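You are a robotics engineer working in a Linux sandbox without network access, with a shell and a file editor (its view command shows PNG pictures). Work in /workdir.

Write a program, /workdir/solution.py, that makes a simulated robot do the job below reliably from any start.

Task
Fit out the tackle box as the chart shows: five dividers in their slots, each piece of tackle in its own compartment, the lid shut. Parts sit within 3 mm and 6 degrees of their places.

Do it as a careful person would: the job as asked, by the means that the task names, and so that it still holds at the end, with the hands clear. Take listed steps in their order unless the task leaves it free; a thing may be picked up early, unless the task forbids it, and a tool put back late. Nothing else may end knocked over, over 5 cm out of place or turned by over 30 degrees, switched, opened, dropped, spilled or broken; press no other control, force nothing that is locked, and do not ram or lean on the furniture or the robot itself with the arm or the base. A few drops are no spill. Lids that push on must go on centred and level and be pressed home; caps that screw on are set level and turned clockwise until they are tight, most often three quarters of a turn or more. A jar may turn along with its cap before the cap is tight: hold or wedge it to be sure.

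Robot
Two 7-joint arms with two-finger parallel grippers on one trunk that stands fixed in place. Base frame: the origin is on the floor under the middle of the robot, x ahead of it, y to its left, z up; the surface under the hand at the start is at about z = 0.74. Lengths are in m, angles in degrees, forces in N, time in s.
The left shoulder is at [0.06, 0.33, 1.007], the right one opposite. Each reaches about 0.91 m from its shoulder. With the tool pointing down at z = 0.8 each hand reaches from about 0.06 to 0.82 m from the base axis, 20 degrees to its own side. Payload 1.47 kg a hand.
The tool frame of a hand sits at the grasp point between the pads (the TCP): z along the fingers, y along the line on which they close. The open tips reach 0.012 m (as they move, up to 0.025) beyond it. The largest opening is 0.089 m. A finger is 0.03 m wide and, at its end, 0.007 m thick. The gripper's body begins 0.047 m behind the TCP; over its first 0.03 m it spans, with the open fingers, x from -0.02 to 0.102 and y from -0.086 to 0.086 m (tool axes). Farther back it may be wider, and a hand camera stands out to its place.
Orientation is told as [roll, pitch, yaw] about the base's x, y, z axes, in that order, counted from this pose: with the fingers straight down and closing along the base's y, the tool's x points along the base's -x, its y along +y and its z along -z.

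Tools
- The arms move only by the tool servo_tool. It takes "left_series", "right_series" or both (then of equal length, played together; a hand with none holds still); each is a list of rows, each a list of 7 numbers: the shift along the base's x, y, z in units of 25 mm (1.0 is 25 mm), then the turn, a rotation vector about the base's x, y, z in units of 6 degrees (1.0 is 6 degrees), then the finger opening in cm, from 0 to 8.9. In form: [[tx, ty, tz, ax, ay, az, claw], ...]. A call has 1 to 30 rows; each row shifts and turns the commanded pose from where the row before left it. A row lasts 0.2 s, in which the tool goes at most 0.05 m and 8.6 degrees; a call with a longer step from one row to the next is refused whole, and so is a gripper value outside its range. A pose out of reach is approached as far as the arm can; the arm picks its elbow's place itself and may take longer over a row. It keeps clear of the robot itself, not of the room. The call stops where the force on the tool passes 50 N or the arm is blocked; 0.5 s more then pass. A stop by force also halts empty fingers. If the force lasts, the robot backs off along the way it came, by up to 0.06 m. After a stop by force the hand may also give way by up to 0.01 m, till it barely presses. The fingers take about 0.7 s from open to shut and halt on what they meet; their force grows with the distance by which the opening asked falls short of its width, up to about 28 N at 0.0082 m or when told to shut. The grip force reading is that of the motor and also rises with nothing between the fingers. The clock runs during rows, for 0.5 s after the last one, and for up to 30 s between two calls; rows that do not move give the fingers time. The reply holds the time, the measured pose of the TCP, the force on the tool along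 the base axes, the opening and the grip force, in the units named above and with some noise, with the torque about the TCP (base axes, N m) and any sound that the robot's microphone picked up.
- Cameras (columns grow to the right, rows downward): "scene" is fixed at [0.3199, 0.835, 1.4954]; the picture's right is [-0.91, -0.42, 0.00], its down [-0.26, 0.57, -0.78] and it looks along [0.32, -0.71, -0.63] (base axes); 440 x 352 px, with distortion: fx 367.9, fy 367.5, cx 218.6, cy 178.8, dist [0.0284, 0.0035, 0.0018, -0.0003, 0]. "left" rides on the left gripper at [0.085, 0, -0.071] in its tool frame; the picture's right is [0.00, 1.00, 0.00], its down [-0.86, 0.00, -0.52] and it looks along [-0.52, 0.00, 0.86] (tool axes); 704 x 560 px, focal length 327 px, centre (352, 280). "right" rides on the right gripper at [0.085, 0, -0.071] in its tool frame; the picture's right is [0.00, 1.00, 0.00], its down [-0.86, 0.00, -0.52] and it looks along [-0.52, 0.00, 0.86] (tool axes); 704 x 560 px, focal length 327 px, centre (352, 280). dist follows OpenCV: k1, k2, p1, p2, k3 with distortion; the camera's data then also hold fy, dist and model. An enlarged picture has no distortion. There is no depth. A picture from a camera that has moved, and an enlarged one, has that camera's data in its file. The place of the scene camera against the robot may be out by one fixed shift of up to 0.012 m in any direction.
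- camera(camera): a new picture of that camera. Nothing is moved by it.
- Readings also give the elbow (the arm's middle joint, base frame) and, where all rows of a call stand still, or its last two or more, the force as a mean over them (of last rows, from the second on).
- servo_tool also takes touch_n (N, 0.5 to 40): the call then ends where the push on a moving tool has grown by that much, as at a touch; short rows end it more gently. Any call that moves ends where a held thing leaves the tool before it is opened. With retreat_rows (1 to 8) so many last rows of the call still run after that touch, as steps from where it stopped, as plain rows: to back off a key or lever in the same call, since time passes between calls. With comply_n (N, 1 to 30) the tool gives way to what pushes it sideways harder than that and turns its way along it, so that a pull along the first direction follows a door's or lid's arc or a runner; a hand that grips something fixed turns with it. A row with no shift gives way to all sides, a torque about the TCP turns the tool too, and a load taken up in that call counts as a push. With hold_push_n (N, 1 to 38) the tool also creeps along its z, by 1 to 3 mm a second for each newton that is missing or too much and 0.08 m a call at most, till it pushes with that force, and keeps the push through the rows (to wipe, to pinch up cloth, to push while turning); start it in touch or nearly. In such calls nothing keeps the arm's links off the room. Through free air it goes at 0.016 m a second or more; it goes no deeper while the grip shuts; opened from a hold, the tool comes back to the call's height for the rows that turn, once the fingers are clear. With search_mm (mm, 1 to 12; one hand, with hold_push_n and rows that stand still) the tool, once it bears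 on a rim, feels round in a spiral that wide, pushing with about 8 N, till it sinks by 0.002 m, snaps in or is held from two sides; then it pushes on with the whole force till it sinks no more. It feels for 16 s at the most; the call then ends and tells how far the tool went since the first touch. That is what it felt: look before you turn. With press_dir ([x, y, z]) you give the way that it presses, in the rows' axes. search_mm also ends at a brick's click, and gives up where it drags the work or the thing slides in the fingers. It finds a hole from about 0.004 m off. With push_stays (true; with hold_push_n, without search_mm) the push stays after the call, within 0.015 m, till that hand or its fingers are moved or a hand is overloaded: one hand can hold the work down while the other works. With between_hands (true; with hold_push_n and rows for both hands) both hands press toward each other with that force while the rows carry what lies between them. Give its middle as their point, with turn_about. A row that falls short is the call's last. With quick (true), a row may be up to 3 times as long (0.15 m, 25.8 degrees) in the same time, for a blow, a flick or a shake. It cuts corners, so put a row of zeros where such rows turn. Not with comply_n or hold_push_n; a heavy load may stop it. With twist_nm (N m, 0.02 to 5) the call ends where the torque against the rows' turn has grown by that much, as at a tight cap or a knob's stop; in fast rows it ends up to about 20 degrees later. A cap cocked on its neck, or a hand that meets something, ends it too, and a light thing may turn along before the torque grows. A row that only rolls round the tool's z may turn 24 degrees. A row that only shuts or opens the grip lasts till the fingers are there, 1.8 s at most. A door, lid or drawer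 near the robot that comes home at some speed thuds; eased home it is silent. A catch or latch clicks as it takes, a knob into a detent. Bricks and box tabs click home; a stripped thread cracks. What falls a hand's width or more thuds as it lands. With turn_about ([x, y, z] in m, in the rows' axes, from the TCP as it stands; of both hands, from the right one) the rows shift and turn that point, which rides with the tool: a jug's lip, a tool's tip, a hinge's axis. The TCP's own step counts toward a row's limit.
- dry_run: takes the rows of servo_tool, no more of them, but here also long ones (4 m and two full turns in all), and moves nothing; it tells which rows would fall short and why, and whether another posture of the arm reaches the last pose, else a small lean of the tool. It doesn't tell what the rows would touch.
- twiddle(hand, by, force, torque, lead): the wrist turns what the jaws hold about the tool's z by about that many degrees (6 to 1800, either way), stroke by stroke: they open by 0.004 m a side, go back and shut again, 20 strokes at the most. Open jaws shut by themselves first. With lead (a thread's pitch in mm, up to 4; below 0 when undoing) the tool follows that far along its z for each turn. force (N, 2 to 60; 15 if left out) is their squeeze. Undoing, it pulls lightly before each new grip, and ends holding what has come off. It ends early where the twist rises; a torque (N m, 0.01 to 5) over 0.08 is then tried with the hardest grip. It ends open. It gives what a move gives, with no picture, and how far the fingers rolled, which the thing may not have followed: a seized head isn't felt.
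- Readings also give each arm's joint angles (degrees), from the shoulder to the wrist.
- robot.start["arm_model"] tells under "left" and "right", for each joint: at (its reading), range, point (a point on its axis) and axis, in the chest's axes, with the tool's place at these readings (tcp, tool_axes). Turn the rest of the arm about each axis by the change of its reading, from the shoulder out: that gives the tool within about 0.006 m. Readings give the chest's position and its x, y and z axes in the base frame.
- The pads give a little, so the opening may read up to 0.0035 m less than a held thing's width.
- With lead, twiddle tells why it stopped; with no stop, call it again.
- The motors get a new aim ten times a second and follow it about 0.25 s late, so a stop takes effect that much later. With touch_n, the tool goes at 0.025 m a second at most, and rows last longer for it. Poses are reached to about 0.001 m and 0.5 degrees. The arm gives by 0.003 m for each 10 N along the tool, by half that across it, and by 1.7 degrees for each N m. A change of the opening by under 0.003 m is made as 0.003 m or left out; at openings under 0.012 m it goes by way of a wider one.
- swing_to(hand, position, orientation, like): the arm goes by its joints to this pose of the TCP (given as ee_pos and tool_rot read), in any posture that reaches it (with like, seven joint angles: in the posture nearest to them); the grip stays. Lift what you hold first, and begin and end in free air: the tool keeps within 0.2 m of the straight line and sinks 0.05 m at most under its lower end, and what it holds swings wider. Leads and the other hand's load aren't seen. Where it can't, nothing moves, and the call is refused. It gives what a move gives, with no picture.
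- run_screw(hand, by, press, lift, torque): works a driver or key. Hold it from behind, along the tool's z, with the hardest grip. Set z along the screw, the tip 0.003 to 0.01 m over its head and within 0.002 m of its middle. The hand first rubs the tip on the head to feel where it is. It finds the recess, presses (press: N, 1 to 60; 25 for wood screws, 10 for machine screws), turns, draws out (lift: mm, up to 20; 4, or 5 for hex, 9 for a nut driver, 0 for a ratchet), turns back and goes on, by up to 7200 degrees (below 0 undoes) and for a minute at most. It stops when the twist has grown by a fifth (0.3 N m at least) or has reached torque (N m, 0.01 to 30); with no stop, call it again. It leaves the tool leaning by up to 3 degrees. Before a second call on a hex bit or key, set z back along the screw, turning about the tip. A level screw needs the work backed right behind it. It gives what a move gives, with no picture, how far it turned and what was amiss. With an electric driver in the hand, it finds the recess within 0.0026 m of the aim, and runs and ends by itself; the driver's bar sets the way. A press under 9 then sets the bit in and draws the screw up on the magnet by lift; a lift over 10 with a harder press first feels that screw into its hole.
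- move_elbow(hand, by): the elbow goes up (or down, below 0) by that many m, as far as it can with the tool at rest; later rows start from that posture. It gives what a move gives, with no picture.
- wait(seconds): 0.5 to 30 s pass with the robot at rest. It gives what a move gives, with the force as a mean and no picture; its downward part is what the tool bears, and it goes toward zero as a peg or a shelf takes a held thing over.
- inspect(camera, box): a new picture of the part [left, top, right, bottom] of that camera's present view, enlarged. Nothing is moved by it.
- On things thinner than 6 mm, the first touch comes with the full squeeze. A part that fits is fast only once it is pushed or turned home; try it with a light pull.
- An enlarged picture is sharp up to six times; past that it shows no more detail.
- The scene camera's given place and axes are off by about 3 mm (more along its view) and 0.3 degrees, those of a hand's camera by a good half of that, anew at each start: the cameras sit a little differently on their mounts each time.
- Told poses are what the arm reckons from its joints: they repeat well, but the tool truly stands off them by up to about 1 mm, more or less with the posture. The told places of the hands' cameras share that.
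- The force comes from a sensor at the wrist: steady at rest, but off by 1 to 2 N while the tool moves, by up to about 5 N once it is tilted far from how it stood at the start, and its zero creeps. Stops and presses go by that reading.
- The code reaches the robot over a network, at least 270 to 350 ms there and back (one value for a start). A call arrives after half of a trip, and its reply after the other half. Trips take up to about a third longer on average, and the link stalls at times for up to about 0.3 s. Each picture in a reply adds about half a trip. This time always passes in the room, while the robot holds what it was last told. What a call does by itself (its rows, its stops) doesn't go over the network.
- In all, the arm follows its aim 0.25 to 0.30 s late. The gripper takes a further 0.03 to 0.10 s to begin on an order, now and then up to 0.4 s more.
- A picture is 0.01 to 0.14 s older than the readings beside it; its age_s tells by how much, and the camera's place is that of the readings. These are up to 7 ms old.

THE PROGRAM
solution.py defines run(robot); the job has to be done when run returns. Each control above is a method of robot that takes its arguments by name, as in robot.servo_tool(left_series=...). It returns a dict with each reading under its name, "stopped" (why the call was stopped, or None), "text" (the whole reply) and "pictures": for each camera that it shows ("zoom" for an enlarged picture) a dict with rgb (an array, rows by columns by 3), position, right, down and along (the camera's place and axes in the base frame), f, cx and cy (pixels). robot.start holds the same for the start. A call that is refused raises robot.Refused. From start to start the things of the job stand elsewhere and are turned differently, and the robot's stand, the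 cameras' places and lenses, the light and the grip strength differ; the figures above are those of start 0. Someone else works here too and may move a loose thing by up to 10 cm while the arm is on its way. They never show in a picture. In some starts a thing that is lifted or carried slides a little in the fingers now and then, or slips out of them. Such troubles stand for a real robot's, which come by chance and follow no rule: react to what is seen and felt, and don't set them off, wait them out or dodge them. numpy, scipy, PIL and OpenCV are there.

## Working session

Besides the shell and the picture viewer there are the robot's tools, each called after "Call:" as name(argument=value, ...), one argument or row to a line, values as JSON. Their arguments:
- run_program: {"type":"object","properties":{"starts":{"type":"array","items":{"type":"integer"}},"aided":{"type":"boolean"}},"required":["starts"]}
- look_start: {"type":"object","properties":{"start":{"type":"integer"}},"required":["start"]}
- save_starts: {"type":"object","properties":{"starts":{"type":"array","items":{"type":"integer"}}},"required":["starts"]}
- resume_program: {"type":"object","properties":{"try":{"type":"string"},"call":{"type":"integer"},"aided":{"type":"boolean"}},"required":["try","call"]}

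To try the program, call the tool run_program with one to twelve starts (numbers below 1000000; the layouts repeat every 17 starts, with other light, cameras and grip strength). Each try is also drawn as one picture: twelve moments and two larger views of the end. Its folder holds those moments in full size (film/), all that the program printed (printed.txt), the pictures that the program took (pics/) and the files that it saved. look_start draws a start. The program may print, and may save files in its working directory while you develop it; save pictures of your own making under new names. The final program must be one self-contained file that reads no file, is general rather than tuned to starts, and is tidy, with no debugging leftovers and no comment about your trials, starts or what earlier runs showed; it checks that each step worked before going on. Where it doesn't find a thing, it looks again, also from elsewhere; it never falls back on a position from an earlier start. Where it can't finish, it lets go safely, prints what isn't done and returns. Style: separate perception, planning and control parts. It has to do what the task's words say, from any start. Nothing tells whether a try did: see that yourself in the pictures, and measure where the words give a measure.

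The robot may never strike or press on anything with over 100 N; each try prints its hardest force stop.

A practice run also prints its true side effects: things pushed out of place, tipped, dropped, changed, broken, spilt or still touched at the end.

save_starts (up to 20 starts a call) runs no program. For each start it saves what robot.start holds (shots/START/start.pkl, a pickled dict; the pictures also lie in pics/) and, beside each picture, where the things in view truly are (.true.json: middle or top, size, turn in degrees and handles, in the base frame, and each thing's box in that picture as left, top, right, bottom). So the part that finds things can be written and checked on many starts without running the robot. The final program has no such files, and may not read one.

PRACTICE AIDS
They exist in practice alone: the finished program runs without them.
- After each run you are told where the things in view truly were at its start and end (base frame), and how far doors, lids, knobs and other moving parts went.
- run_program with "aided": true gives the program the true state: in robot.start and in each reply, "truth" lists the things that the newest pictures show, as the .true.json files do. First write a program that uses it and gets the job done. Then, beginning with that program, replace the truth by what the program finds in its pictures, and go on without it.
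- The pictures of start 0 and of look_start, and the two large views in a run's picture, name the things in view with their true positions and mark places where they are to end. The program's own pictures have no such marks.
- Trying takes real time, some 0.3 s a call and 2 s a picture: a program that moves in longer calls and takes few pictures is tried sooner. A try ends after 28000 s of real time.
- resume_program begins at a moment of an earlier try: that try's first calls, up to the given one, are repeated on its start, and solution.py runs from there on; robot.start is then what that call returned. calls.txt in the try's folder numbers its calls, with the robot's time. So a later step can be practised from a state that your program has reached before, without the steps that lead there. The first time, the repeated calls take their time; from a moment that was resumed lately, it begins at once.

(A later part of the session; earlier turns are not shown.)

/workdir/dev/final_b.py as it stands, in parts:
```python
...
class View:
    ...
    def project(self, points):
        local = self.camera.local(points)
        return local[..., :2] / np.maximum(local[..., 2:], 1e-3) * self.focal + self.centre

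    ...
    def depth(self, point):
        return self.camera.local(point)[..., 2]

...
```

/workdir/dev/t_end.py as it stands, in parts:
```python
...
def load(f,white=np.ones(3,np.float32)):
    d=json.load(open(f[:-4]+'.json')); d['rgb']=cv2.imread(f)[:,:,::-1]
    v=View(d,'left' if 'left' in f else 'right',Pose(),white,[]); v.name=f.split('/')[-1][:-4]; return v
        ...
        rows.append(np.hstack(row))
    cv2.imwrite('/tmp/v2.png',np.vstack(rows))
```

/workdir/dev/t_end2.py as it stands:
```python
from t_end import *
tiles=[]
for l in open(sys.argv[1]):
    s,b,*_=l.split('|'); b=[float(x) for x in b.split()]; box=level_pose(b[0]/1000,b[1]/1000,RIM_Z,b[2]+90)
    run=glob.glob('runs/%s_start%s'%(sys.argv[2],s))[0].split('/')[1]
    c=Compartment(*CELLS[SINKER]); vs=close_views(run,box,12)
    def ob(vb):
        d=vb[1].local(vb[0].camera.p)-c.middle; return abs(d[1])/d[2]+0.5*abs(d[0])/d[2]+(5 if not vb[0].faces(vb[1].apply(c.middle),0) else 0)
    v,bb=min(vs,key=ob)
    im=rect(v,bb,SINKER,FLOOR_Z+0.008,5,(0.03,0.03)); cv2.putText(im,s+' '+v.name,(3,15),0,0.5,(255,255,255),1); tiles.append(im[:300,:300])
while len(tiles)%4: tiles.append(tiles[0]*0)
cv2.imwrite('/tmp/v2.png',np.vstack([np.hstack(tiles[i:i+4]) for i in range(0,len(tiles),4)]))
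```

View /tmp/v1.png

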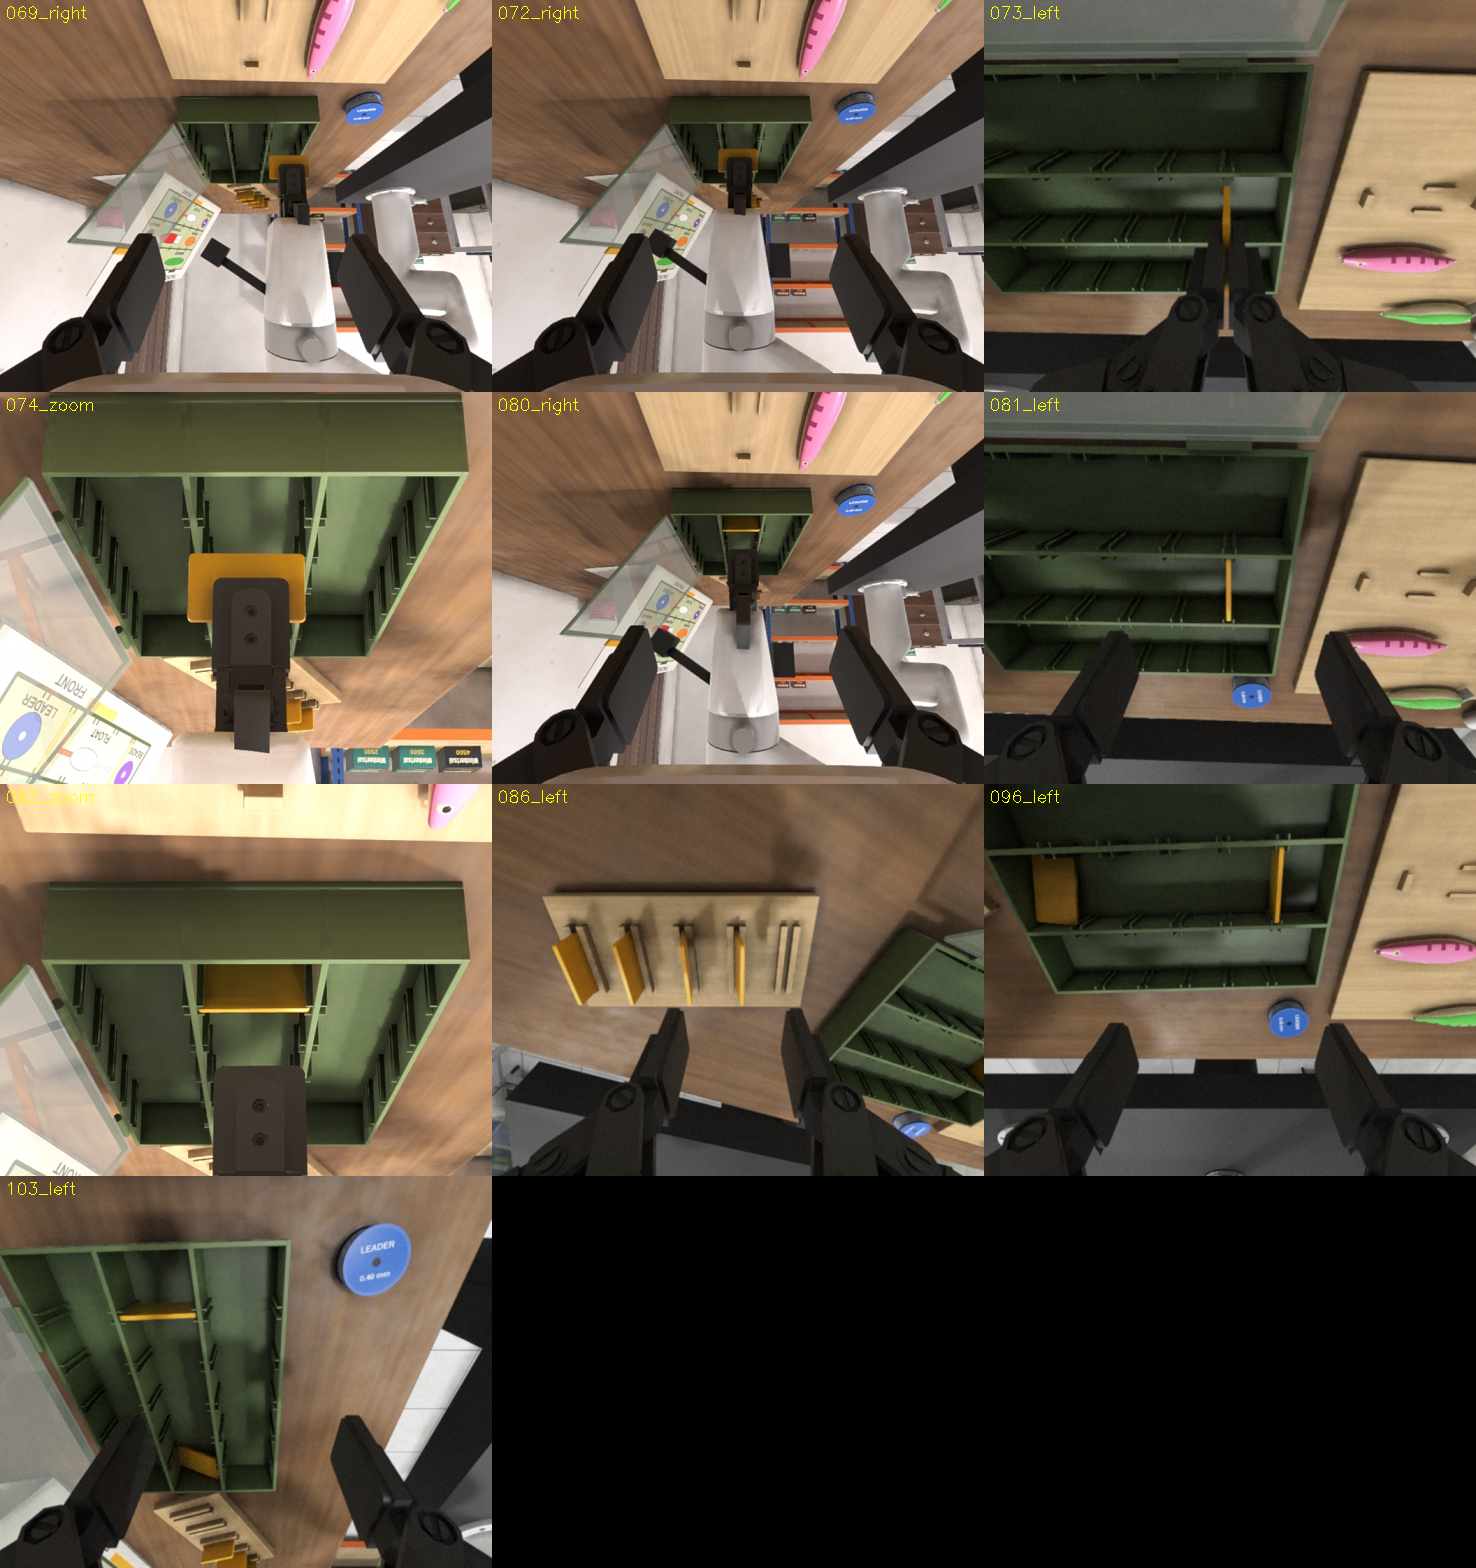

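```bash
cd /workdir && python3 - <<'EOF'
import sys; sys.path.insert(0,'dev')
from t_end import *
fs=sorted(glob.glob('runs/053_start413/pics/*t.png'),key=lambda f:int(f.split('/')[-1].split('_')[0]))
tiles=[]; P=np.array([0.475,0.12,0.755])
want=[96,100,106,110,120,135,150,170,200,260,330,400,480,560,640,720,800,900]
for w in want:
    for f in fs:
        n=int(f.split('/')[-1].split('_')[0])
        if n<w: continue
        v=load(f); q=v.project(P); d=v.depth(P)
        if d<0.22 and 60<q[0]<644 and 60<q[1]<500:
            r=0.055*v.focal/d; k=125/r
            im=cv2.warpAffine((v.rgb[:,:,::-1]**0.7*255).astype(np.uint8),np.array([[k,0,125-k*q[0]],[0,k,125-k*q[1]]]),(250,250),flags=cv2.INTER_CUBIC)
            cv2.putText(im,v.name,(3,15),0,0.5,(255,255,255),1); tiles.append(im); break
cv2.imwrite('/tmp/v2.png',np.vstack([np.hstack(tiles[i:i+6]) for i in range(0,18,6)]))
EOF
```

```text
(no output)
```

View /tmp/v2.png

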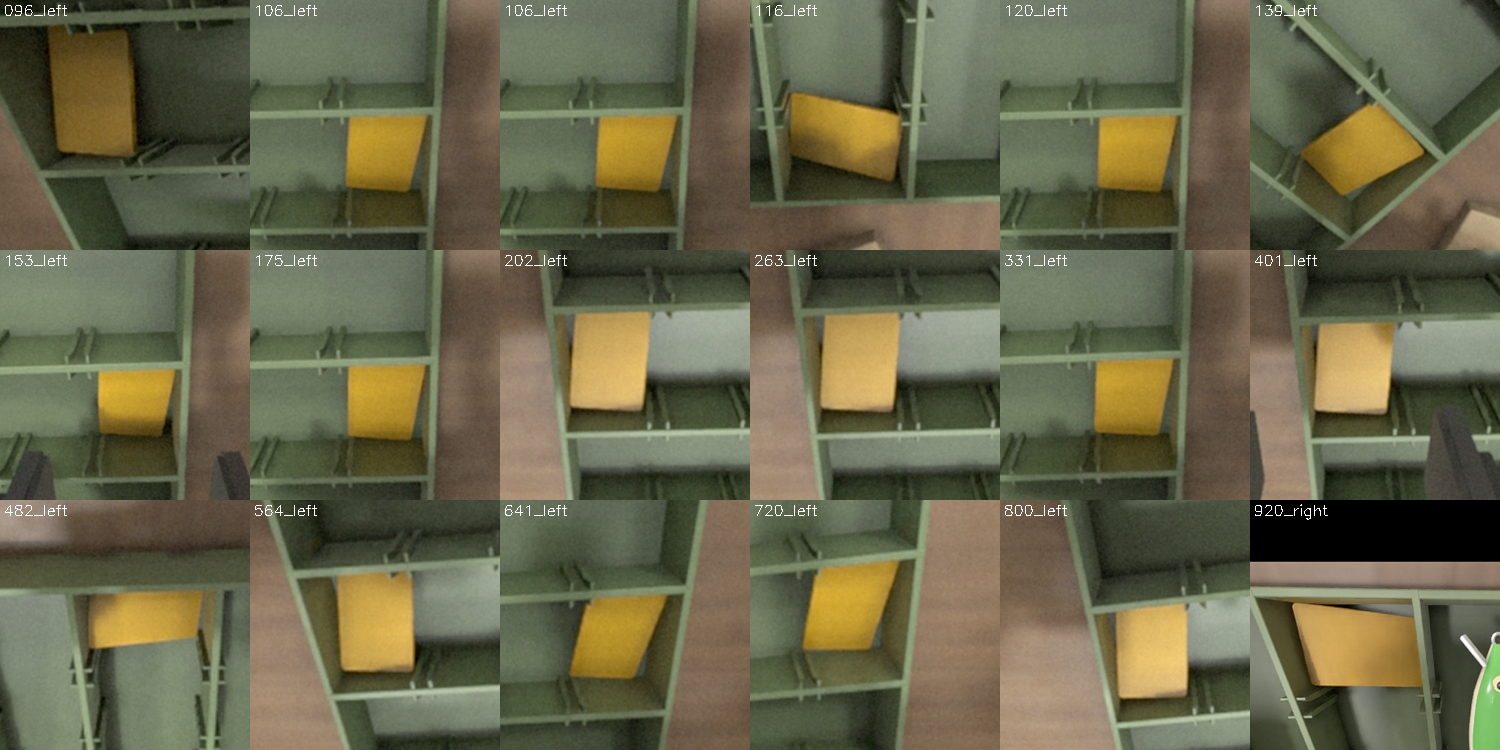

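```bash
cd /workdir && for f in dev/x2?.py dev/x3?.py dev/x40.py; do echo "#### $f $(wc -l <$f)"; grep -v "^    sc\.\|^    job.rig\.\|^CELLS_" $f | cut -c1-200 | head -14; done | head -150; grep -c "divider slipped" runs/0[2-5]*/printed.txt | grep -v ":0" | tr '\n' ' '; ls -d runs/0[2-5]* | wc -l; sed -n 140,216p src/m_control.py
```

```text
#### dev/x20.py 18
def _main(job):
    rig=job.rig
    def J(h,tag): _print(tag,_t(h.pose),_v(h.reading('joint angles')),'elb',_v(np.array(h.reading('elbow'))*1000))
    for h in (rig.right,rig.left):
        s=h.sign; home=job.mover.home(h); h.other.move(job.mover.home(h.other))
        def tour():
            for p in ([.43,.38*s,.9,-147*s],[.47,-.08*s,.9,83*s],[.58,-.11*s,.98,83*s],[.4,0,.9,-97*s],[.35,.2*s,.9,0],[.5,-.1*s,.9,83*s]):
                r=h.move(tool_pose(p[:3],p[3])); J(h,str(r)[:12])
            h.move(home); J(h,'home')
        h.move(home); J(h,'home')
        tour()
        j=np.array(h.reading('joint angles'))
        if j[1]<0:
            like=[wrap(j[0]+180),-j[1],wrap(j[2]+180),*j[3:]]
#### dev/x21.py 23
def _main(job):
    rig=job.rig; h=rig.right; _S['keep']=False
    def T(kind):
        h.picture(); t=_tr(kind,h.pose.p); return level_pose(*t['centre'],t['yaw']+180),t
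    def tool_for(pose,hold,w,pitch=0):
        line=pose.R[:,1]*(1 if pose.R[0,1]*1>0 else -1); along=turn(line*pitch)@-UP
        tips=tips_at(pose,np.column_stack([cross(line,along),line,along]),hold)
        return tips.shifted(-tip_reach(w)*tips.R[:,2])
    def carry(kind,to):
        p,_=T(kind); t=tool_for(p,Hold(.0055,.004),.025)
        h.move(t.raised(.05),gap=.045); h.move(t,step=.01); h.grip(0); h.move(t.raised(.04),step=.012)
        t2=to@p.inverse()@t; h.move(t2.raised(.05),t2.raised(.001)); h.grip(.04); h.move(t2.raised(.06))
    h.move(tool_pose([.47,-.3,.9],-90))
    home=level_pose(.43,-.22,.76,90)
#### dev/x30.py 29
def _main(job):
    rig=job.rig; h=rig.left; _S['keep']=False
    h.asked_gap=0.0
    def T(kind):
        h.picture(); t=_tr(kind,h.pose.p); b=[x for x in _S['last'] if x['name']=='tackle box'][0]
        return level_pose(*t['centre'],t['yaw']+180),t,level_pose(*b['centre'][:2],RIM_Z,b['yaw']+90)
    h.move(h.pose.raised(.05)); 
    p,t,box=T(MINNOW)
    def show(tag):
        p,t,b=T(MINNOW); l=b.local(p.p)
        _print(tag,'x-lane %.1f y %.1f z %.1f yaw %.0f tilt %s boxmove %.1f'%(1000*(l[0]-lane_x(0)),1000*l[1],1000*(p.p[2]-FLOOR_Z),wrap(p.yaw-b.yaw-90),t['tilt'],1000*b.apart(box)[0])); return p,b
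    show('start')
    def drag(side,force,length=.018,along=0.0):
        p,t,b=T(MINNOW); q=b.local(p.apply([along,0,0]))
#### dev/x31.py 31
def _main(job):
    rig=job.rig; h=rig.right
    def T(kind):
        h.picture(); t=_tr(kind,h.pose.p); return level_pose(*t['centre'],t['yaw']+180),t
    def tool_for(pose,w):
        line=pose.R[:,1]*(1 if pose.R[0,1]>0 else -1); along=-UP
        tips=tips_at(pose,np.column_stack([cross(line,along),line,along]),Hold(.005,.004))
        return tips.shifted(-tip_reach(w)*tips.R[:,2])
    h.move(tool_pose([.47,-.3,.98],-90))
    L=(MINNOW,PENCIL,CRANK,POPPER)
    h.picture(); _print([(t['name'],t['centre']) for t in _S['last']])
    for k,y in zip(L,(-.1,-.22,-.34,-.46)):
        p,_=T(k); t=tool_for(p,.02)
        h.move(t.raised(.06),gap=.045); h.move(t,step=.01); h.grip(0); h.move(t.raised(.06),step=.012)
#### dev/x32.py 14
def _main(job):
    sc=job.scene; rig=job.rig; h=rig.left
    h.mount_error=Pose(np.array([.0002,.0002,-.0008]),turn([.26,-.05,-.22])); rig.right.mount_error=Pose(np.array([-.0001,.0017,0]),turn([-.11,0,-.06]))
    pl=Hand.play
    def play(self,poses,gaps,**o):
        if o.get('touch_n')!=10: 
            r=pl(self,poses,gaps,**o); _print('play',len(poses),o,r,_t(self.pose),self.gap); return r
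        for i in range(0,len(poses),4):
            r=pl(self,poses[i:i+4],gaps[i:i+4],**o)
            v=rig.right.look(self.pose.p,2.0); _print(i,v.n,r,_t(self.pose),self.gap,[t.get('now') for t in _S['last'] if 'lid' in t['name']],self.reading('ft_force'))
            if r: return r
    Hand.play=play
    job.handler.shut_lid()
#### dev/x33.py 10
_gr0=Job.get_ready
def _ready(self):
    _gr0(self); box=self.scene.box
    if box.p[0]>.625 and 0<box.p[1]<.02:
        h=self.rig.left; hook=tool_pose(box.apply([lane_x(0),0,tip_reach(0.)-.009]),box.yaw-90)
        self.mover.travel(h,hook.raised(.08),0.); h.move(hook,step=.005,touch_n=5); h.move(hook.shifted((.016+.065)*box.R[:,0]),step=.005,touch_n=15)
        h.move(h.pose.shifted(-.005*box.R[:,0]),h.pose.raised(.09)); h.grip(WIDE_OPEN); print('pushed the box')
        self.scout.check_box(h)
    return True
Job.get_ready=_ready
#### dev/x34.py 21
# injected drops
import random as _rnd, zlib as _z
_D=dict(n=0,at=None,rng=None,P=0.3,MAX=4)
def _armed(r,s,h,t,g): pass
def _arm(s,h,t,g):
    if _D['rng'] is None: _D['rng']=_rnd.Random(_z.crc32(s.rig.left.first_picture['rgb'].tobytes())+_D.get('salt',0))
    rng=_D['rng']; _D['at']=None
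    if _D['n']<_D['MAX'] and rng.random()<_D['P'] and not _D.get('just'): _D['at']=rng.choice([0,1,1,1,2]); _D['just']=True
    else: _D['just']=False
_wrap(Handler,'pick',None,_arm)
_play=Hand.play
def _p(self,poses,gaps,**o):
    if self.load is not None and _D['at'] is not None and len(poses)>2 and not o:
        if _D['at']==0:
#### dev/x35.py 3
def _main(job):
    job.persist(job.get_ready,tries=2)
    job.persist(job.pack,POPPER,False,tries=6)
#### dev/x36.py 15
def _main(job):
    job.persist(job.get_ready,tries=2)
    sc=job.scene
    for kind,moves in ((POPPER,((20,0.045,0),(160,0.045,0),(0,0.0,25),(30,0.03,0),(150,0.03,0),(135,0.025,0),(0,0.0,-25))),(MINNOW,((20,0.04,0),(0,0.0,25),(210,0.03,0)))):
      for ang,length,tw in moves:
        th=job.scout.find(kind); t0=_tr(kind,th.pose.p); pose=th.pose
        out=np.sign((spin(pose.yaw+90)[:,0])@(pose.p-sc.board.p))
        goal=pose.shifted(length*spin(pose.yaw+out*ang)[:,0]).turned(UP*tw*-out)
        job.handler.failed.clear()
        ok=job.attempt(job.handler.drag,job.rig.right,th,[(0.0,goal)])
        th.views=()
        th=job.scout.find(kind); t1=_tr(kind,th.pose.p)
        d=pose.R.T@(np.array(t1['centre'])-t0['centre'])*1000
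        _print(kind.name,ang,length,tw,ok,'want',_v(pose.local(goal.p)*1000),'got',_v(d),'turn',wrap(t1['yaw']-t0['yaw']),'want',tw*-out,'tilt',t1['tilt'])
#### dev/x37.py 14
_cr=Hand.can_reach
def _cr2(self,*g):
    r=_cr(self,*g); _print('can_reach',self.side,len(g),r,_v(self.reading('joint angles'))); return r
Hand.can_reach=_cr2
_pl=Hand.play
def _pl2(self,p,g,**o):
    r=_pl(self,p,g,**o); _print('play',self.side,len(p),r,_v(self.reading('joint angles'))); return r
Hand.play=_pl2
def _main(job):
    job.scene.box=level_pose(0.5878,-0.0215,RIM_Z,-0.9)
    _print(job.persist(job.shut,tries=5))
#### dev/x38.py 13
def _restore(job):
    sc=job.scene; KN={k.name:k for k in (*TACKLE,DIVIDER)}
def _main(job):
    _restore(job)
    for t in job.scene.things_of(FLOAT): t.match=0.0
    _print(job.persist(job.pack,FLOAT,False))
    _print(open('log.txt').read()[-2500:])
#### dev/x39.py 6
_rc=read_chart
def read_chart(view):
    r=_rc(view); _print('chart view',view.side,view.n,_v(view.camera.p*1000),r is not None); return None if view.side=='left' else r
def _main(job):
    _print(job.persist(job.get_ready,tries=1), job.scene.chart and job.scene.chart.slots)
def _verdict(job): pass
#### dev/x40.py 13
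def _restore(job):
    sc=job.scene; KN={k.name:k for k in (*TACKLE,DIVIDER)}
def _main(job):
runs/025_start15/printed.txt:1 runs/025_start4/printed.txt:1 runs/029_start13/printed.txt:1 runs/029_start18/printed.txt:1 runs/031_start34/printed.txt:1 runs/033_start27/printed.txt:1 runs/033_start28/printed.txt:3 runs/033_start29/printed.txt:3 runs/033_start31/printed.txt:1 runs/033_start32/printed.txt:2 runs/033_start33/printed.txt:2 runs/036_start37/printed.txt:3 runs/036_start45/printed.txt:2 runs/036_start49/printed.txt:2 runs/037_start106/printed.txt:1 runs/038_start122/printed.txt:2 runs/038_start129/printed.txt:1 runs/044_start205/printed.txt:1 runs/050_start313/printed.txt:1 runs/053_start413/printed.txt:1 runs/053_start418/printed.txt:2 106
        """Takes a hand to a goal; if it doesn't get there, again with its partner parked, then from a new posture."""
        gap = hand.asked_gap if gap is None else gap
        self.make_room(hand, goal)
        for number in range(3):
            route = self.route(hand, goal, gap)
            stopped = hand.move(*route, gap=gap) if route else "it has no free way"
            hand.check_load()
            shift, angle = hand.pose.apart(goal)
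            if shift < 0.004 and angle < 3:
                return
            if number == 0 and hand.other.load is None:
                self.park(hand.other)
            elif number == 1 and route:
                self.park(hand, afresh=True)
        raise Setback(f"the {hand.side} hand didn't arrive: {stopped}")

    def travel_to_any(self, hand, goals, gap):
        """Goes to the first of the goals that the arm can reach, and gives its number."""
        for afresh, (number, goal) in product((False, True), enumerate(goals)):
            if afresh and number == 0:
                self.park(hand, afresh)
            self.make_room(hand, goal)
            route = self.route(hand, goal, gap)
            if route and hand.can_reach(*route):
                self.travel(hand, goal, gap)
                return number
        raise Setback(f"the {hand.side} hand can't get where it should")

    @staticmethod
    def is_in_the_way(other, hand, goal):
        """Whether the other hand, at a pose, would hinder a hand at its goal."""
        return (hand.sign * (other.p[1] - goal.p[1]) > -0.08
                or hand_clearance(goal, WIDE_OPEN, hand_blocks(other, WIDE_OPEN), 0.06) < 0.05)

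    def make_room(self, hand, goal):
        if hand.other.load is None and self.is_in_the_way(hand.other.pose, hand, goal):
            self.park(hand.other)

    @staticmethod
    def home(hand):
        return tool_pose([0.36, 0.46 * hand.sign, 1.0], 40 * hand.sign)

    def is_parked(self, hand):
        return hand.pose.apart(self.home(hand))[0] < 0.02

    def park(self, hand, afresh=False):
        """Takes a hand to its side of the robot; afresh, or if its joints don't let it get there, in a new posture."""
        home = self.home(hand)
        if not self.is_parked(hand):
            hand.move(*(self.route(hand, home, hand.asked_gap) or [hand.pose.raised(0.1), home]))
        if not self.is_parked(hand):
            hand.move(hand.pose.at_height(max(hand.pose.p[2], home.p[2])))
        if (afresh or not self.is_parked(hand)) and hand.pose.p[2] > home.p[2] - 0.1:
            self.rig.call("swing_to", hand=hand.side, position=home.p.tolist(), like=HOME_JOINTS,
                          orientation=[0.0, 0.0, float(lean_and_yaw(home.R)[1])])

    def unwind(self, hand):
        """Brings the elbow back over the arm's line, from which it drifts until the shoulder's joint is at its end."""
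        if abs(hand.reading("joint angles")[2]) > 55:
            self.park(hand, afresh=True)

    def is_posted(self, hand, bearings):
        return any(hand.pose.apart(post)[0] < 0.04 for post in watch_posts(self.scene.box, hand.sign, bearings))

    def post(self, hand, bearings):
        """Brings a hand to where its camera watches the box."""
        if not self.is_posted(hand, bearings):
            self.travel_to_any(hand, watch_posts(self.scene.box, hand.sign, bearings), WIDE_OPEN)

    def stand_by(self, hand, goal, bearings):
        """Has the other hand watch the box, or park if it would hinder this hand's way to a goal there."""
        posts = watch_posts(self.scene.box, hand.other.sign, bearings)
        if posts and not self.is_in_the_way(posts[0], hand, goal):
            self.post(hand.other, bearings)
        else:
            self.park(hand.other)
```

```bash
cd /workdir; ls; ls src dev | head -150; cmp solution.py dev/final_b.py && echo same; wc -l solution.py
```

```text
dev
pics
runs
shots
solution.py
src
src_old1
start0
dev:
a.png
after.txt
b.png
ba0.py
base.py
before.txt
build.sh
c.png
colstat.py
data.py
drags.py
e1.py
e2.py
e3.py
e4.py
ed.py
fh.pkl
final_a.py
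final_b.py
glare.pkl
hooks.py
ib.pkl
ib.py
jb.py
lg.sh
lib.py
lib_old.py
m_left0.png
m_left1.png
m_right0.png
m_right1.png
m_scene0.png
m_scene1.png
meas.py
mkres.py
mont.py
r052.txt
r053.txt
reg.py
resume.py
sc.py
t1.py
t133.py
t2.py
t220.py
t220b.py
t3.py
t4.py
t5.py
t_a.py
t_alias.py
t_all.py
t_box.py
t_cf.py
t_chart.py
t_chart2.py
t_chart3.py
t_col.py
t_div.py
t_drop.py
t_end.py
t_end2.py
t_fh.py
t_fh2.py
t_fit.py
t_fl.py
t_fl2.py
t_fl3.py
t_flat.py
t_gain.py
t_glare.py
t_glare2.py
t_ib2.py
t_ib3.py
t_ib4.py
t_ib5.py
t_ib6.py
t_ib7.py
t_inbox.py
t_lab.py
t_lid.py
t_lid2.py
t_lid3.py
t_light.py
t_plan.py
t_rack.py
t_roll.py
t_search.py
t_seat.py
t_seq.py
t_sh.py
t_show.py
t_sp.py
t_stray.py
t_tab.py
t_top.py
t_tub.py
t_w4.py
t_white.py
t_white2.py
t_white3.py
tile.py
tk.py
trk.py
truth.py
u1.py
u10.py
u2.py
u3.py
u4.py
u5.py
u6.py
u7.py
u8.py
u9.py
unused.py
util.py
vis.py
wb.py
white.pkl
x1.py
x2.py
x20.py
x21.py
x3.py
x30.py
x31.py
x32.py
x33.py
x34.py
x35.py
x36.py
x37.py
x38.py
x39.py
x4.py
x40.py

src:
a_head.py
b_models.py
c_view.py
d_box.py
e_things.py
f_chart.py
j_plan.py
k_scene.py
l_moves.py
m_control.py
same
2890 solution.py
```

```bash
cd /workdir; python3 dev/t_end2.py dev/r053.txt 053; ls -la /tmp/v2.png
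```

```text
-rw-r--r-- 1 agent agent 1313038 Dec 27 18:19 /tmp/v2.png
```

View /tmp/v2.png

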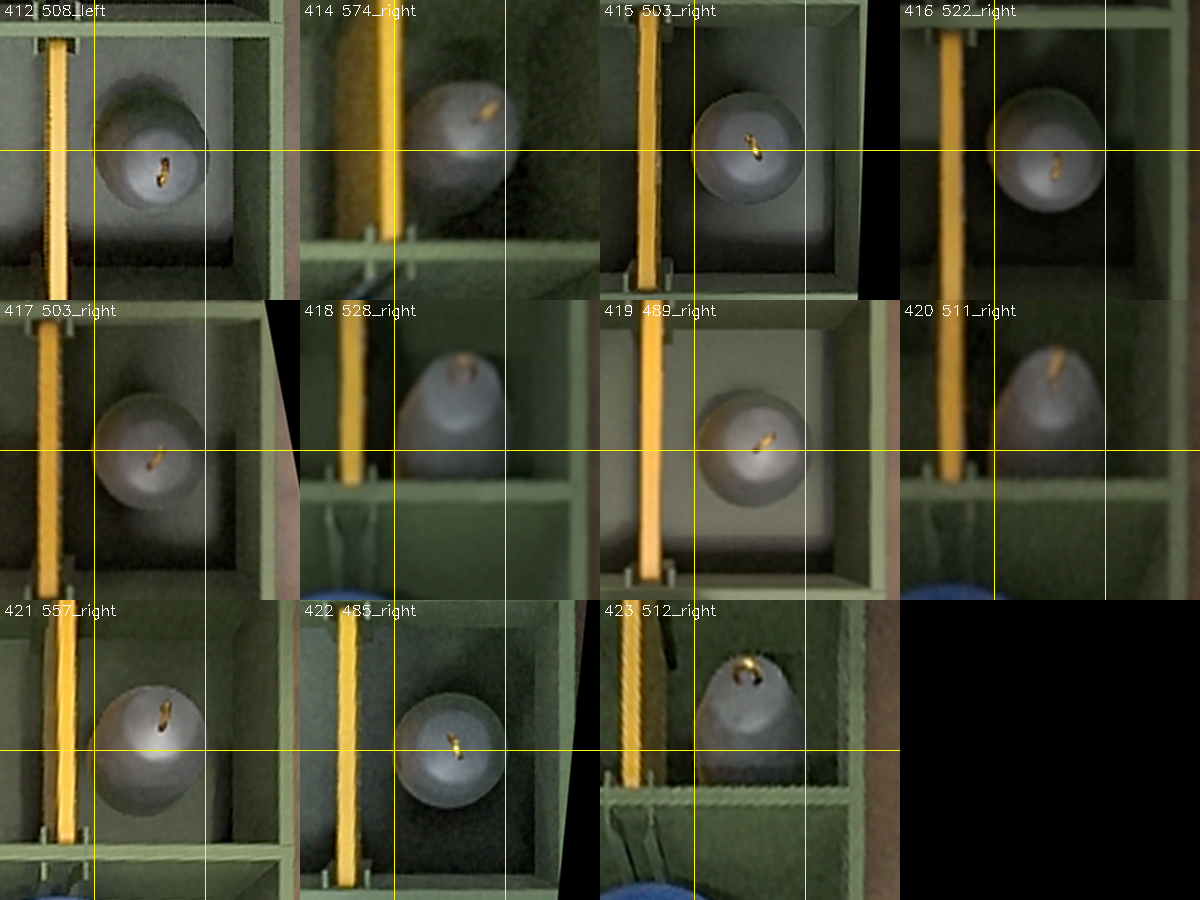

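```bash
cd /workdir; python3 dev/meas.py < dev/r053.txt; cat dev/meas.py; cat dev/t_end2.py
```

```text
412 slots 5 div max 0.9mm 0deg | mi 0,0 y-2 | pe -0,2 y0 | cr -0,-2 y0 | po -2,1 y1 | tu -2,2 | fl -1,0 y0 | sp -1,0 worst 3.3
414 slots 5 div max 1.2mm 0deg | mi -1,-1 y-1 | pe 2,-0 y-1 | cr -1,0 y1 | po -0,1 y2 | tu -0,1 | fl -0,0 y0 | sp -0,0 worst 2.2
415 slots 5 div max 1.0mm 0deg | mi -1,1 y0 | pe -1,0 y0 | cr -0,2 y-1 | po 0,-0 y-1 | tu -1,1 | fl -1,1 y1 | sp 0,-0 worst 2.0
416 slots 5 div max 1.4mm 0deg | mi -1,-0 y0 | pe 0,0 y0 | cr 3,-0 y-1 | po 1,-0 y1 | tu 2,-2 | fl -0,3 y-1 | sp 1,-0 worst 3.1
417 slots 5 div max 0.4mm 0deg | mi -1,2 y-1 | pe -0,1 y0 | cr -1,0 y0 | po -0,0 y0 | tu -0,0 | fl -1,0 y0 | sp -1,-1 worst 2.3
418 slots 5 div max 1.1mm 1deg | mi 0,2 y-3 | pe 0,-2 y-1 | cr 1,-1 y3 | po 0,1 y-2 | tu -1,-2 | fl -0,-2 y1 | sp -2,3 worst 3.6
419 slots 5 div max 1.4mm 1deg | mi 1,1 y-1 | pe 1,2 y0 | cr 1,-1 y2 | po -1,2 y2 | tu 1,0 | fl 1,0 y2 | sp -0,1 worst 2.3
420 slots 5 div max 0.8mm 0deg | mi -2,2 y0 | pe 1,-1 y1 | cr 1,2 y0 | po -0,1 y0 | tu -0,-1 | fl -0,2 y-1 | sp -0,1 worst 2.5
421 slots 5 div max 0.7mm 1deg | mi -5,0 y1 | pe 1,-1 y0 | cr 0,1 y0 | po -0,1 y0 | tu -1,0 | fl -1,1 y0 | sp 1,-0 worst 4.5
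422 slots 5 div max 1.0mm 1deg | mi -1,-1 y0 | pe -1,0 y0 | cr 1,0 y-1 | po 0,-0 y-3 | tu -0,1 | fl -0,-1 y0 | sp -0,0 worst 1.7
423 slots 5 div max 1.4mm 0deg | mi 1,-1 y-1 | pe 1,-0 y0 | cr -2,0 y-1 | po -0,1 y0 | si -1,-1 | tu 1,0 | fl -1,0 y-1 | sp 0,-1 worst 2.1
"""lines: start | box x y yaw | 5 dividers x y yaw | name x y yaw ...  (mm)"""
import sys; sys.path.insert(0,'/workdir/dev')
from lib import *
SL=[(0,1),(1,2),(2,3),(0,4),(1,5)]
CELL=dict(mi=(2,0,3),pe=(2,3,6),cr=(1,0,2),po=(1,2,5),si=(1,5,6),tu=(0,0,1),fl=(0,1,4),sp=(0,4,6))
for l in sys.stdin:
    if not l.strip(): continue
    s,b,d,t=l.split('|'); b=[float(x) for x in b.split()]; box=level_pose(b[0]/1000,b[1]/1000,RIM_Z,b[2]+90)
    d=np.array(d.split(),float).reshape(-1,3); errs=[];got=set()
    for x,y,yaw in d:
        e,sl=min((np.linalg.norm(divider_seat(box,*sl).p[:2]*1000-[x,y]),sl) for sl in SL); got.add(sl); errs.append((e,abs(wrap(yaw-b[2],180))))
    out=[]; worst=0
    for w in t.split(','):
        w=w.split(); lane,a,c=CELL[w[0]]; o=(box.local([float(w[1])/1000,float(w[2])/1000,0])-Compartment(lane,a,c).middle)[:2]*1000; worst=max(worst,np.hypot(*o))
        out.append('%s %.0f,%.0f'%(w[0],*o)+(' y%.0f'%wrap(float(w[3])-b[2]) if len(w)>3 else ''))
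    print(s,'slots',len(got),'div max %.1fmm %.0fdeg |'%tuple(np.max(errs,0)),' | '.join(out),"worst %.1f"%worst)
from t_end import *
tiles=[]
for l in open(sys.argv[1]):
    s,b,*_=l.split('|'); b=[float(x) for x in b.split()]; box=level_pose(b[0]/1000,b[1]/1000,RIM_Z,b[2]+90)
    run=glob.glob('runs/%s_start%s'%(sys.argv[2],s))[0].split('/')[1]
    c=Compartment(*CELLS[SINKER]); vs=close_views(run,box,12)
    def ob(vb):
        d=vb[1].local(vb[0].camera.p)-c.middle; return abs(d[1])/d[2]+0.5*abs(d[0])/d[2]+(5 if not vb[0].faces(vb[1].apply(c.middle),0) else 0)
    v,bb=min(vs,key=ob)
    im=rect(v,bb,SINKER,FLOOR_Z+0.008,5,(0.03,0.03)); cv2.putText(im,s+' '+v.name,(3,15),0,0.5,(255,255,255),1); tiles.append(im[:300,:300])
while len(tiles)%4: tiles.append(tiles[0]*0)
cv2.imwrite('/tmp/v2.png',np.vstack([np.hstack(tiles[i:i+4]) for i in range(0,len(tiles),4)]))
```

```bash
cd /workdir; wc src/*.py; cat src/m_control.py | head -420
```

```text
   126    453   4078 src/a_head.py
   302   1770  13262 src/b_models.py
    88    449   4418 src/c_view.py
   145    934   7524 src/d_box.py
   463   3280  26269 src/e_things.py
   132    737   6588 src/f_chart.py
   109    540   4943 src/j_plan.py
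   464   3022  23426 src/k_scene.py
   150   1136   8185 src/l_moves.py
   216    981   9483 src/m_control.py
   291   1646  15376 src/n_scout.py
   203   1032  10941 src/p_handle.py
   201    777   8339 src/q_job.py
  2890  16757 142832 total

# ======================================================================================================================
# Control
# ======================================================================================================================

ROW_SHIFT, ROW_TURN, MAX_ROWS = 0.025, 6.0, 30
HOME_JOINTS = [-20.0, -30.0, 0.0, 139.0, 0.0, 71.0, -160.0]


class Setback(Exception):
    """A step that didn't work out; the job goes on from what is seen next."""


class Lost(Setback):
    """A thing that was looked for everywhere."""


class Rig:
    """The robot with its latest readings and its two hands."""

    def __init__(self, robot):
        self.robot = robot
        self.readings = dict(robot.start)
        self.hands = self.left, self.right = Hand(self, "left"), Hand(self, "right")

    def call(self, control, **arguments):
        try:
            reply = getattr(self.robot, control)(**arguments)
        except self.robot.Refused as refusal:
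            raise Setback(f"{control} was refused: {refusal}") from refusal
        if control != "dry_run":
            self.readings.update(reply)
        return reply


class Hand:
    """One arm with its gripper and camera."""

    def __init__(self, rig, side):
        self.rig, self.side = rig, side
        self.sign = 1 if side == "left" else -1
        self.reach = Reach.of(rig.readings, side)
        self.first_picture = rig.readings["pictures"].get(side) or self.picture()
        self.white = np.ones(3, np.float32)
        self.mount_error = Pose()
        self.asked_gap = WIDE_OPEN
        self.load = None

    def reading(self, name):
        return self.rig.readings[f"{self.side}_{name}"]

    @property
    def other(self):
        return self.rig.right if self is self.rig.left else self.rig.left

    @property
    def pose(self):
        angles = Rotation.from_euler("xyz", self.reading("tool_rot"), degrees=True)
        return Pose(np.array(self.reading("ee_pos"), float), angles.as_matrix() @ FINGERS_DOWN)

    @property
    def gap(self):
        return float(self.reading("finger_gap"))

    @property
    def blocks(self):
        return hand_blocks(self.pose, self.gap)

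    @property
    def wound_yaw(self):
        """The tool's yaw, counted on through full turns as the last joint counts it."""
        expected = heading(self.pose.p - self.reading("elbow")) + self.sign * (180 + self.reading("joint angles")[6])
        return expected + wrap(lean_and_yaw(self.pose.R)[1] - expected)

    def picture(self):
        return self.rig.call("camera", camera=self.side)["pictures"][self.side]

    def look(self, at=None, zoom=1.0):
        """A new view; with a zoom, of the part of the picture round a point."""
        if at is None:
            picture = self.picture()
        else:
            size = np.array(self.first_picture["rgb"].shape[1::-1])
            local = (self.pose @ CAMERA).local(at)
            middle = local[:2] / local[2] * self.first_picture["f"] + size / 2
            corner = np.clip(middle - size / zoom / 2, 0, size - size / zoom)
            box = [int(value) for value in (*corner, *(corner + size / zoom))]
            picture = self.rig.call("inspect", camera=self.side, box=box)["pictures"]["zoom"]
        return View(picture, self.side, self.mount_error, self.white, self.blocks + self.other.blocks)

    def rows(self, poses, gaps):
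        return [[*map(float, (end.p - start.p) / ROW_SHIFT), *map(float, turn_vector(end.R @ start.R.T) / ROW_TURN),
                 100 * float(min(gap, WIDE_OPEN))] for start, end, gap in zip([self.pose, *poses], poses, gaps)]

    def play(self, poses, gaps, **options):
        """Goes through the poses, one a row; gives why it was stopped, or None.

        Each further call begins with the last pose of the one before, which makes up for any lag.
        """
        for first in range(0, max(len(poses) - 1, 1), MAX_ROWS - 1):
            rows = self.rows(poses[first:first + MAX_ROWS], gaps[first:first + MAX_ROWS])
            self.asked_gap = rows[-1][-1] / 100
            reply = self.rig.call("servo_tool", **{f"{self.side}_series": rows}, **options)
            if reply["stopped"] or self.pose.apart(poses[first + len(rows) - 1])[0] > 0.008:
                return reply["stopped"] or "the arm fell short"
        return None

    def move(self, *goals, gap=None, step=0.04, **options):
        poses = self.reach.sweep(self.pose, self.wound_yaw, goals, step, min(7.5, step * 400))
        return self.play(poses, [self.asked_gap if gap is None else gap] * len(poses), **options)

    def grip(self, gap):
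        self.play([self.pose], [gap])

    def can_reach(self, *goals):
        poses = self.reach.sweep(self.pose, self.wound_yaw, goals, 0.3, 60.0)
        reply = self.rig.call("dry_run", **{f"{self.side}_series": self.rows(poses, [self.asked_gap] * len(poses))})
        return "fall short" not in reply["text"]

    def holds(self, width):
        """Whether the shut fingers have stopped on a thing of about that width."""
        return max(0.6 * width - 0.002, 0.0012) < self.gap < width + 0.006

    def check_load(self):
        if self.load is not None and not self.holds(self.load.width):
            raise Setback(f"the {self.load.kind.name} slipped out")


class Mover:
    """Takes the hands from place to place round what stands on the table."""

    def __init__(self, rig, scene):
        self.rig, self.scene = rig, scene

    def route(self, hand, goal, gap):
        obstacles = self.scene.obstacles() + [block.grown(0.015) for block in hand.other.blocks]
        return plan_route(hand.reach, hand.pose, hand.wound_yaw, goal, max(gap, hand.gap), obstacles, hand.load)

    def travel(self, hand, goal, gap=None):
        """Takes a hand to a goal; if it doesn't get there, again with its partner parked, then from a new posture."""
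        gap = hand.asked_gap if gap is None else gap
        self.make_room(hand, goal)
        for number in range(3):
            route = self.route(hand, goal, gap)
            stopped = hand.move(*route, gap=gap) if route else "it has no free way"
            hand.check_load()
            shift, angle = hand.pose.apart(goal)
            if shift < 0.004 and angle < 3:
                return
            if number == 0 and hand.other.load is None:
                self.park(hand.other)
            elif number == 1 and route:
                self.park(hand, afresh=True)
        raise Setback(f"the {hand.side} hand didn't arrive: {stopped}")

    def travel_to_any(self, hand, goals, gap):
        """Goes to the first of the goals that the arm can reach, and gives its number."""
        for afresh, (number, goal) in product((False, True), enumerate(goals)):
            if afresh and number == 0:
                self.park(hand, afresh)
            self.make_room(hand, goal)
            route = self.route(hand, goal, gap)
            if route and hand.can_reach(*route):
                self.travel(hand, goal, gap)
                return number
        raise Setback(f"the {hand.side} hand can't get where it should")

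    @staticmethod
    def is_in_the_way(other, hand, goal):
        """Whether the other hand, at a pose, would hinder a hand at its goal."""
        return (hand.sign * (other.p[1] - goal.p[1]) > -0.08
                or hand_clearance(goal, WIDE_OPEN, hand_blocks(other, WIDE_OPEN), 0.06) < 0.05)

    def make_room(self, hand, goal):
        if hand.other.load is None and self.is_in_the_way(hand.other.pose, hand, goal):
            self.park(hand.other)

    @staticmethod
    def home(hand):
        return tool_pose([0.36, 0.46 * hand.sign, 1.0], 40 * hand.sign)

    def is_parked(self, hand):
        return hand.pose.apart(self.home(hand))[0] < 0.02

    def park(self, hand, afresh=False):
        """Takes a hand to its side of the robot; afresh, or if its joints don't let it get there, in a new posture."""
        home = self.home(hand)
        if not self.is_parked(hand):
            hand.move(*(self.route(hand, home, hand.asked_gap) or [hand.pose.raised(0.1), home]))
        if not self.is_parked(hand):
            hand.move(hand.pose.at_height(max(hand.pose.p[2], home.p[2])))
        if (afresh or not self.is_parked(hand)) and hand.pose.p[2] > home.p[2] - 0.1:
            self.rig.call("swing_to", hand=hand.side, position=home.p.tolist(), like=HOME_JOINTS,
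                          orientation=[0.0, 0.0, float(lean_and_yaw(home.R)[1])])

    def unwind(self, hand):
        """Brings the elbow back over the arm's line, from which it drifts until the shoulder's joint is at its end."""
        if abs(hand.reading("joint angles")[2]) > 55:
            self.park(hand, afresh=True)

    def is_posted(self, hand, bearings):
        return any(hand.pose.apart(post)[0] < 0.04 for post in watch_posts(self.scene.box, hand.sign, bearings))

    def post(self, hand, bearings):
        """Brings a hand to where its camera watches the box."""
        if not self.is_posted(hand, bearings):
            self.travel_to_any(hand, watch_posts(self.scene.box, hand.sign, bearings), WIDE_OPEN)

    def stand_by(self, hand, goal, bearings):
        """Has the other hand watch the box, or park if it would hinder this hand's way to a goal there."""
        posts = watch_posts(self.scene.box, hand.other.sign, bearings)
        if posts and not self.is_in_the_way(posts[0], hand, goal):
            self.post(hand.other, bearings)
        else:
            self.park(hand.other)
```

```bash
cd /workdir; cat src/m_control.py | sed -n '421,900p'
```

```text
(no output)
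```

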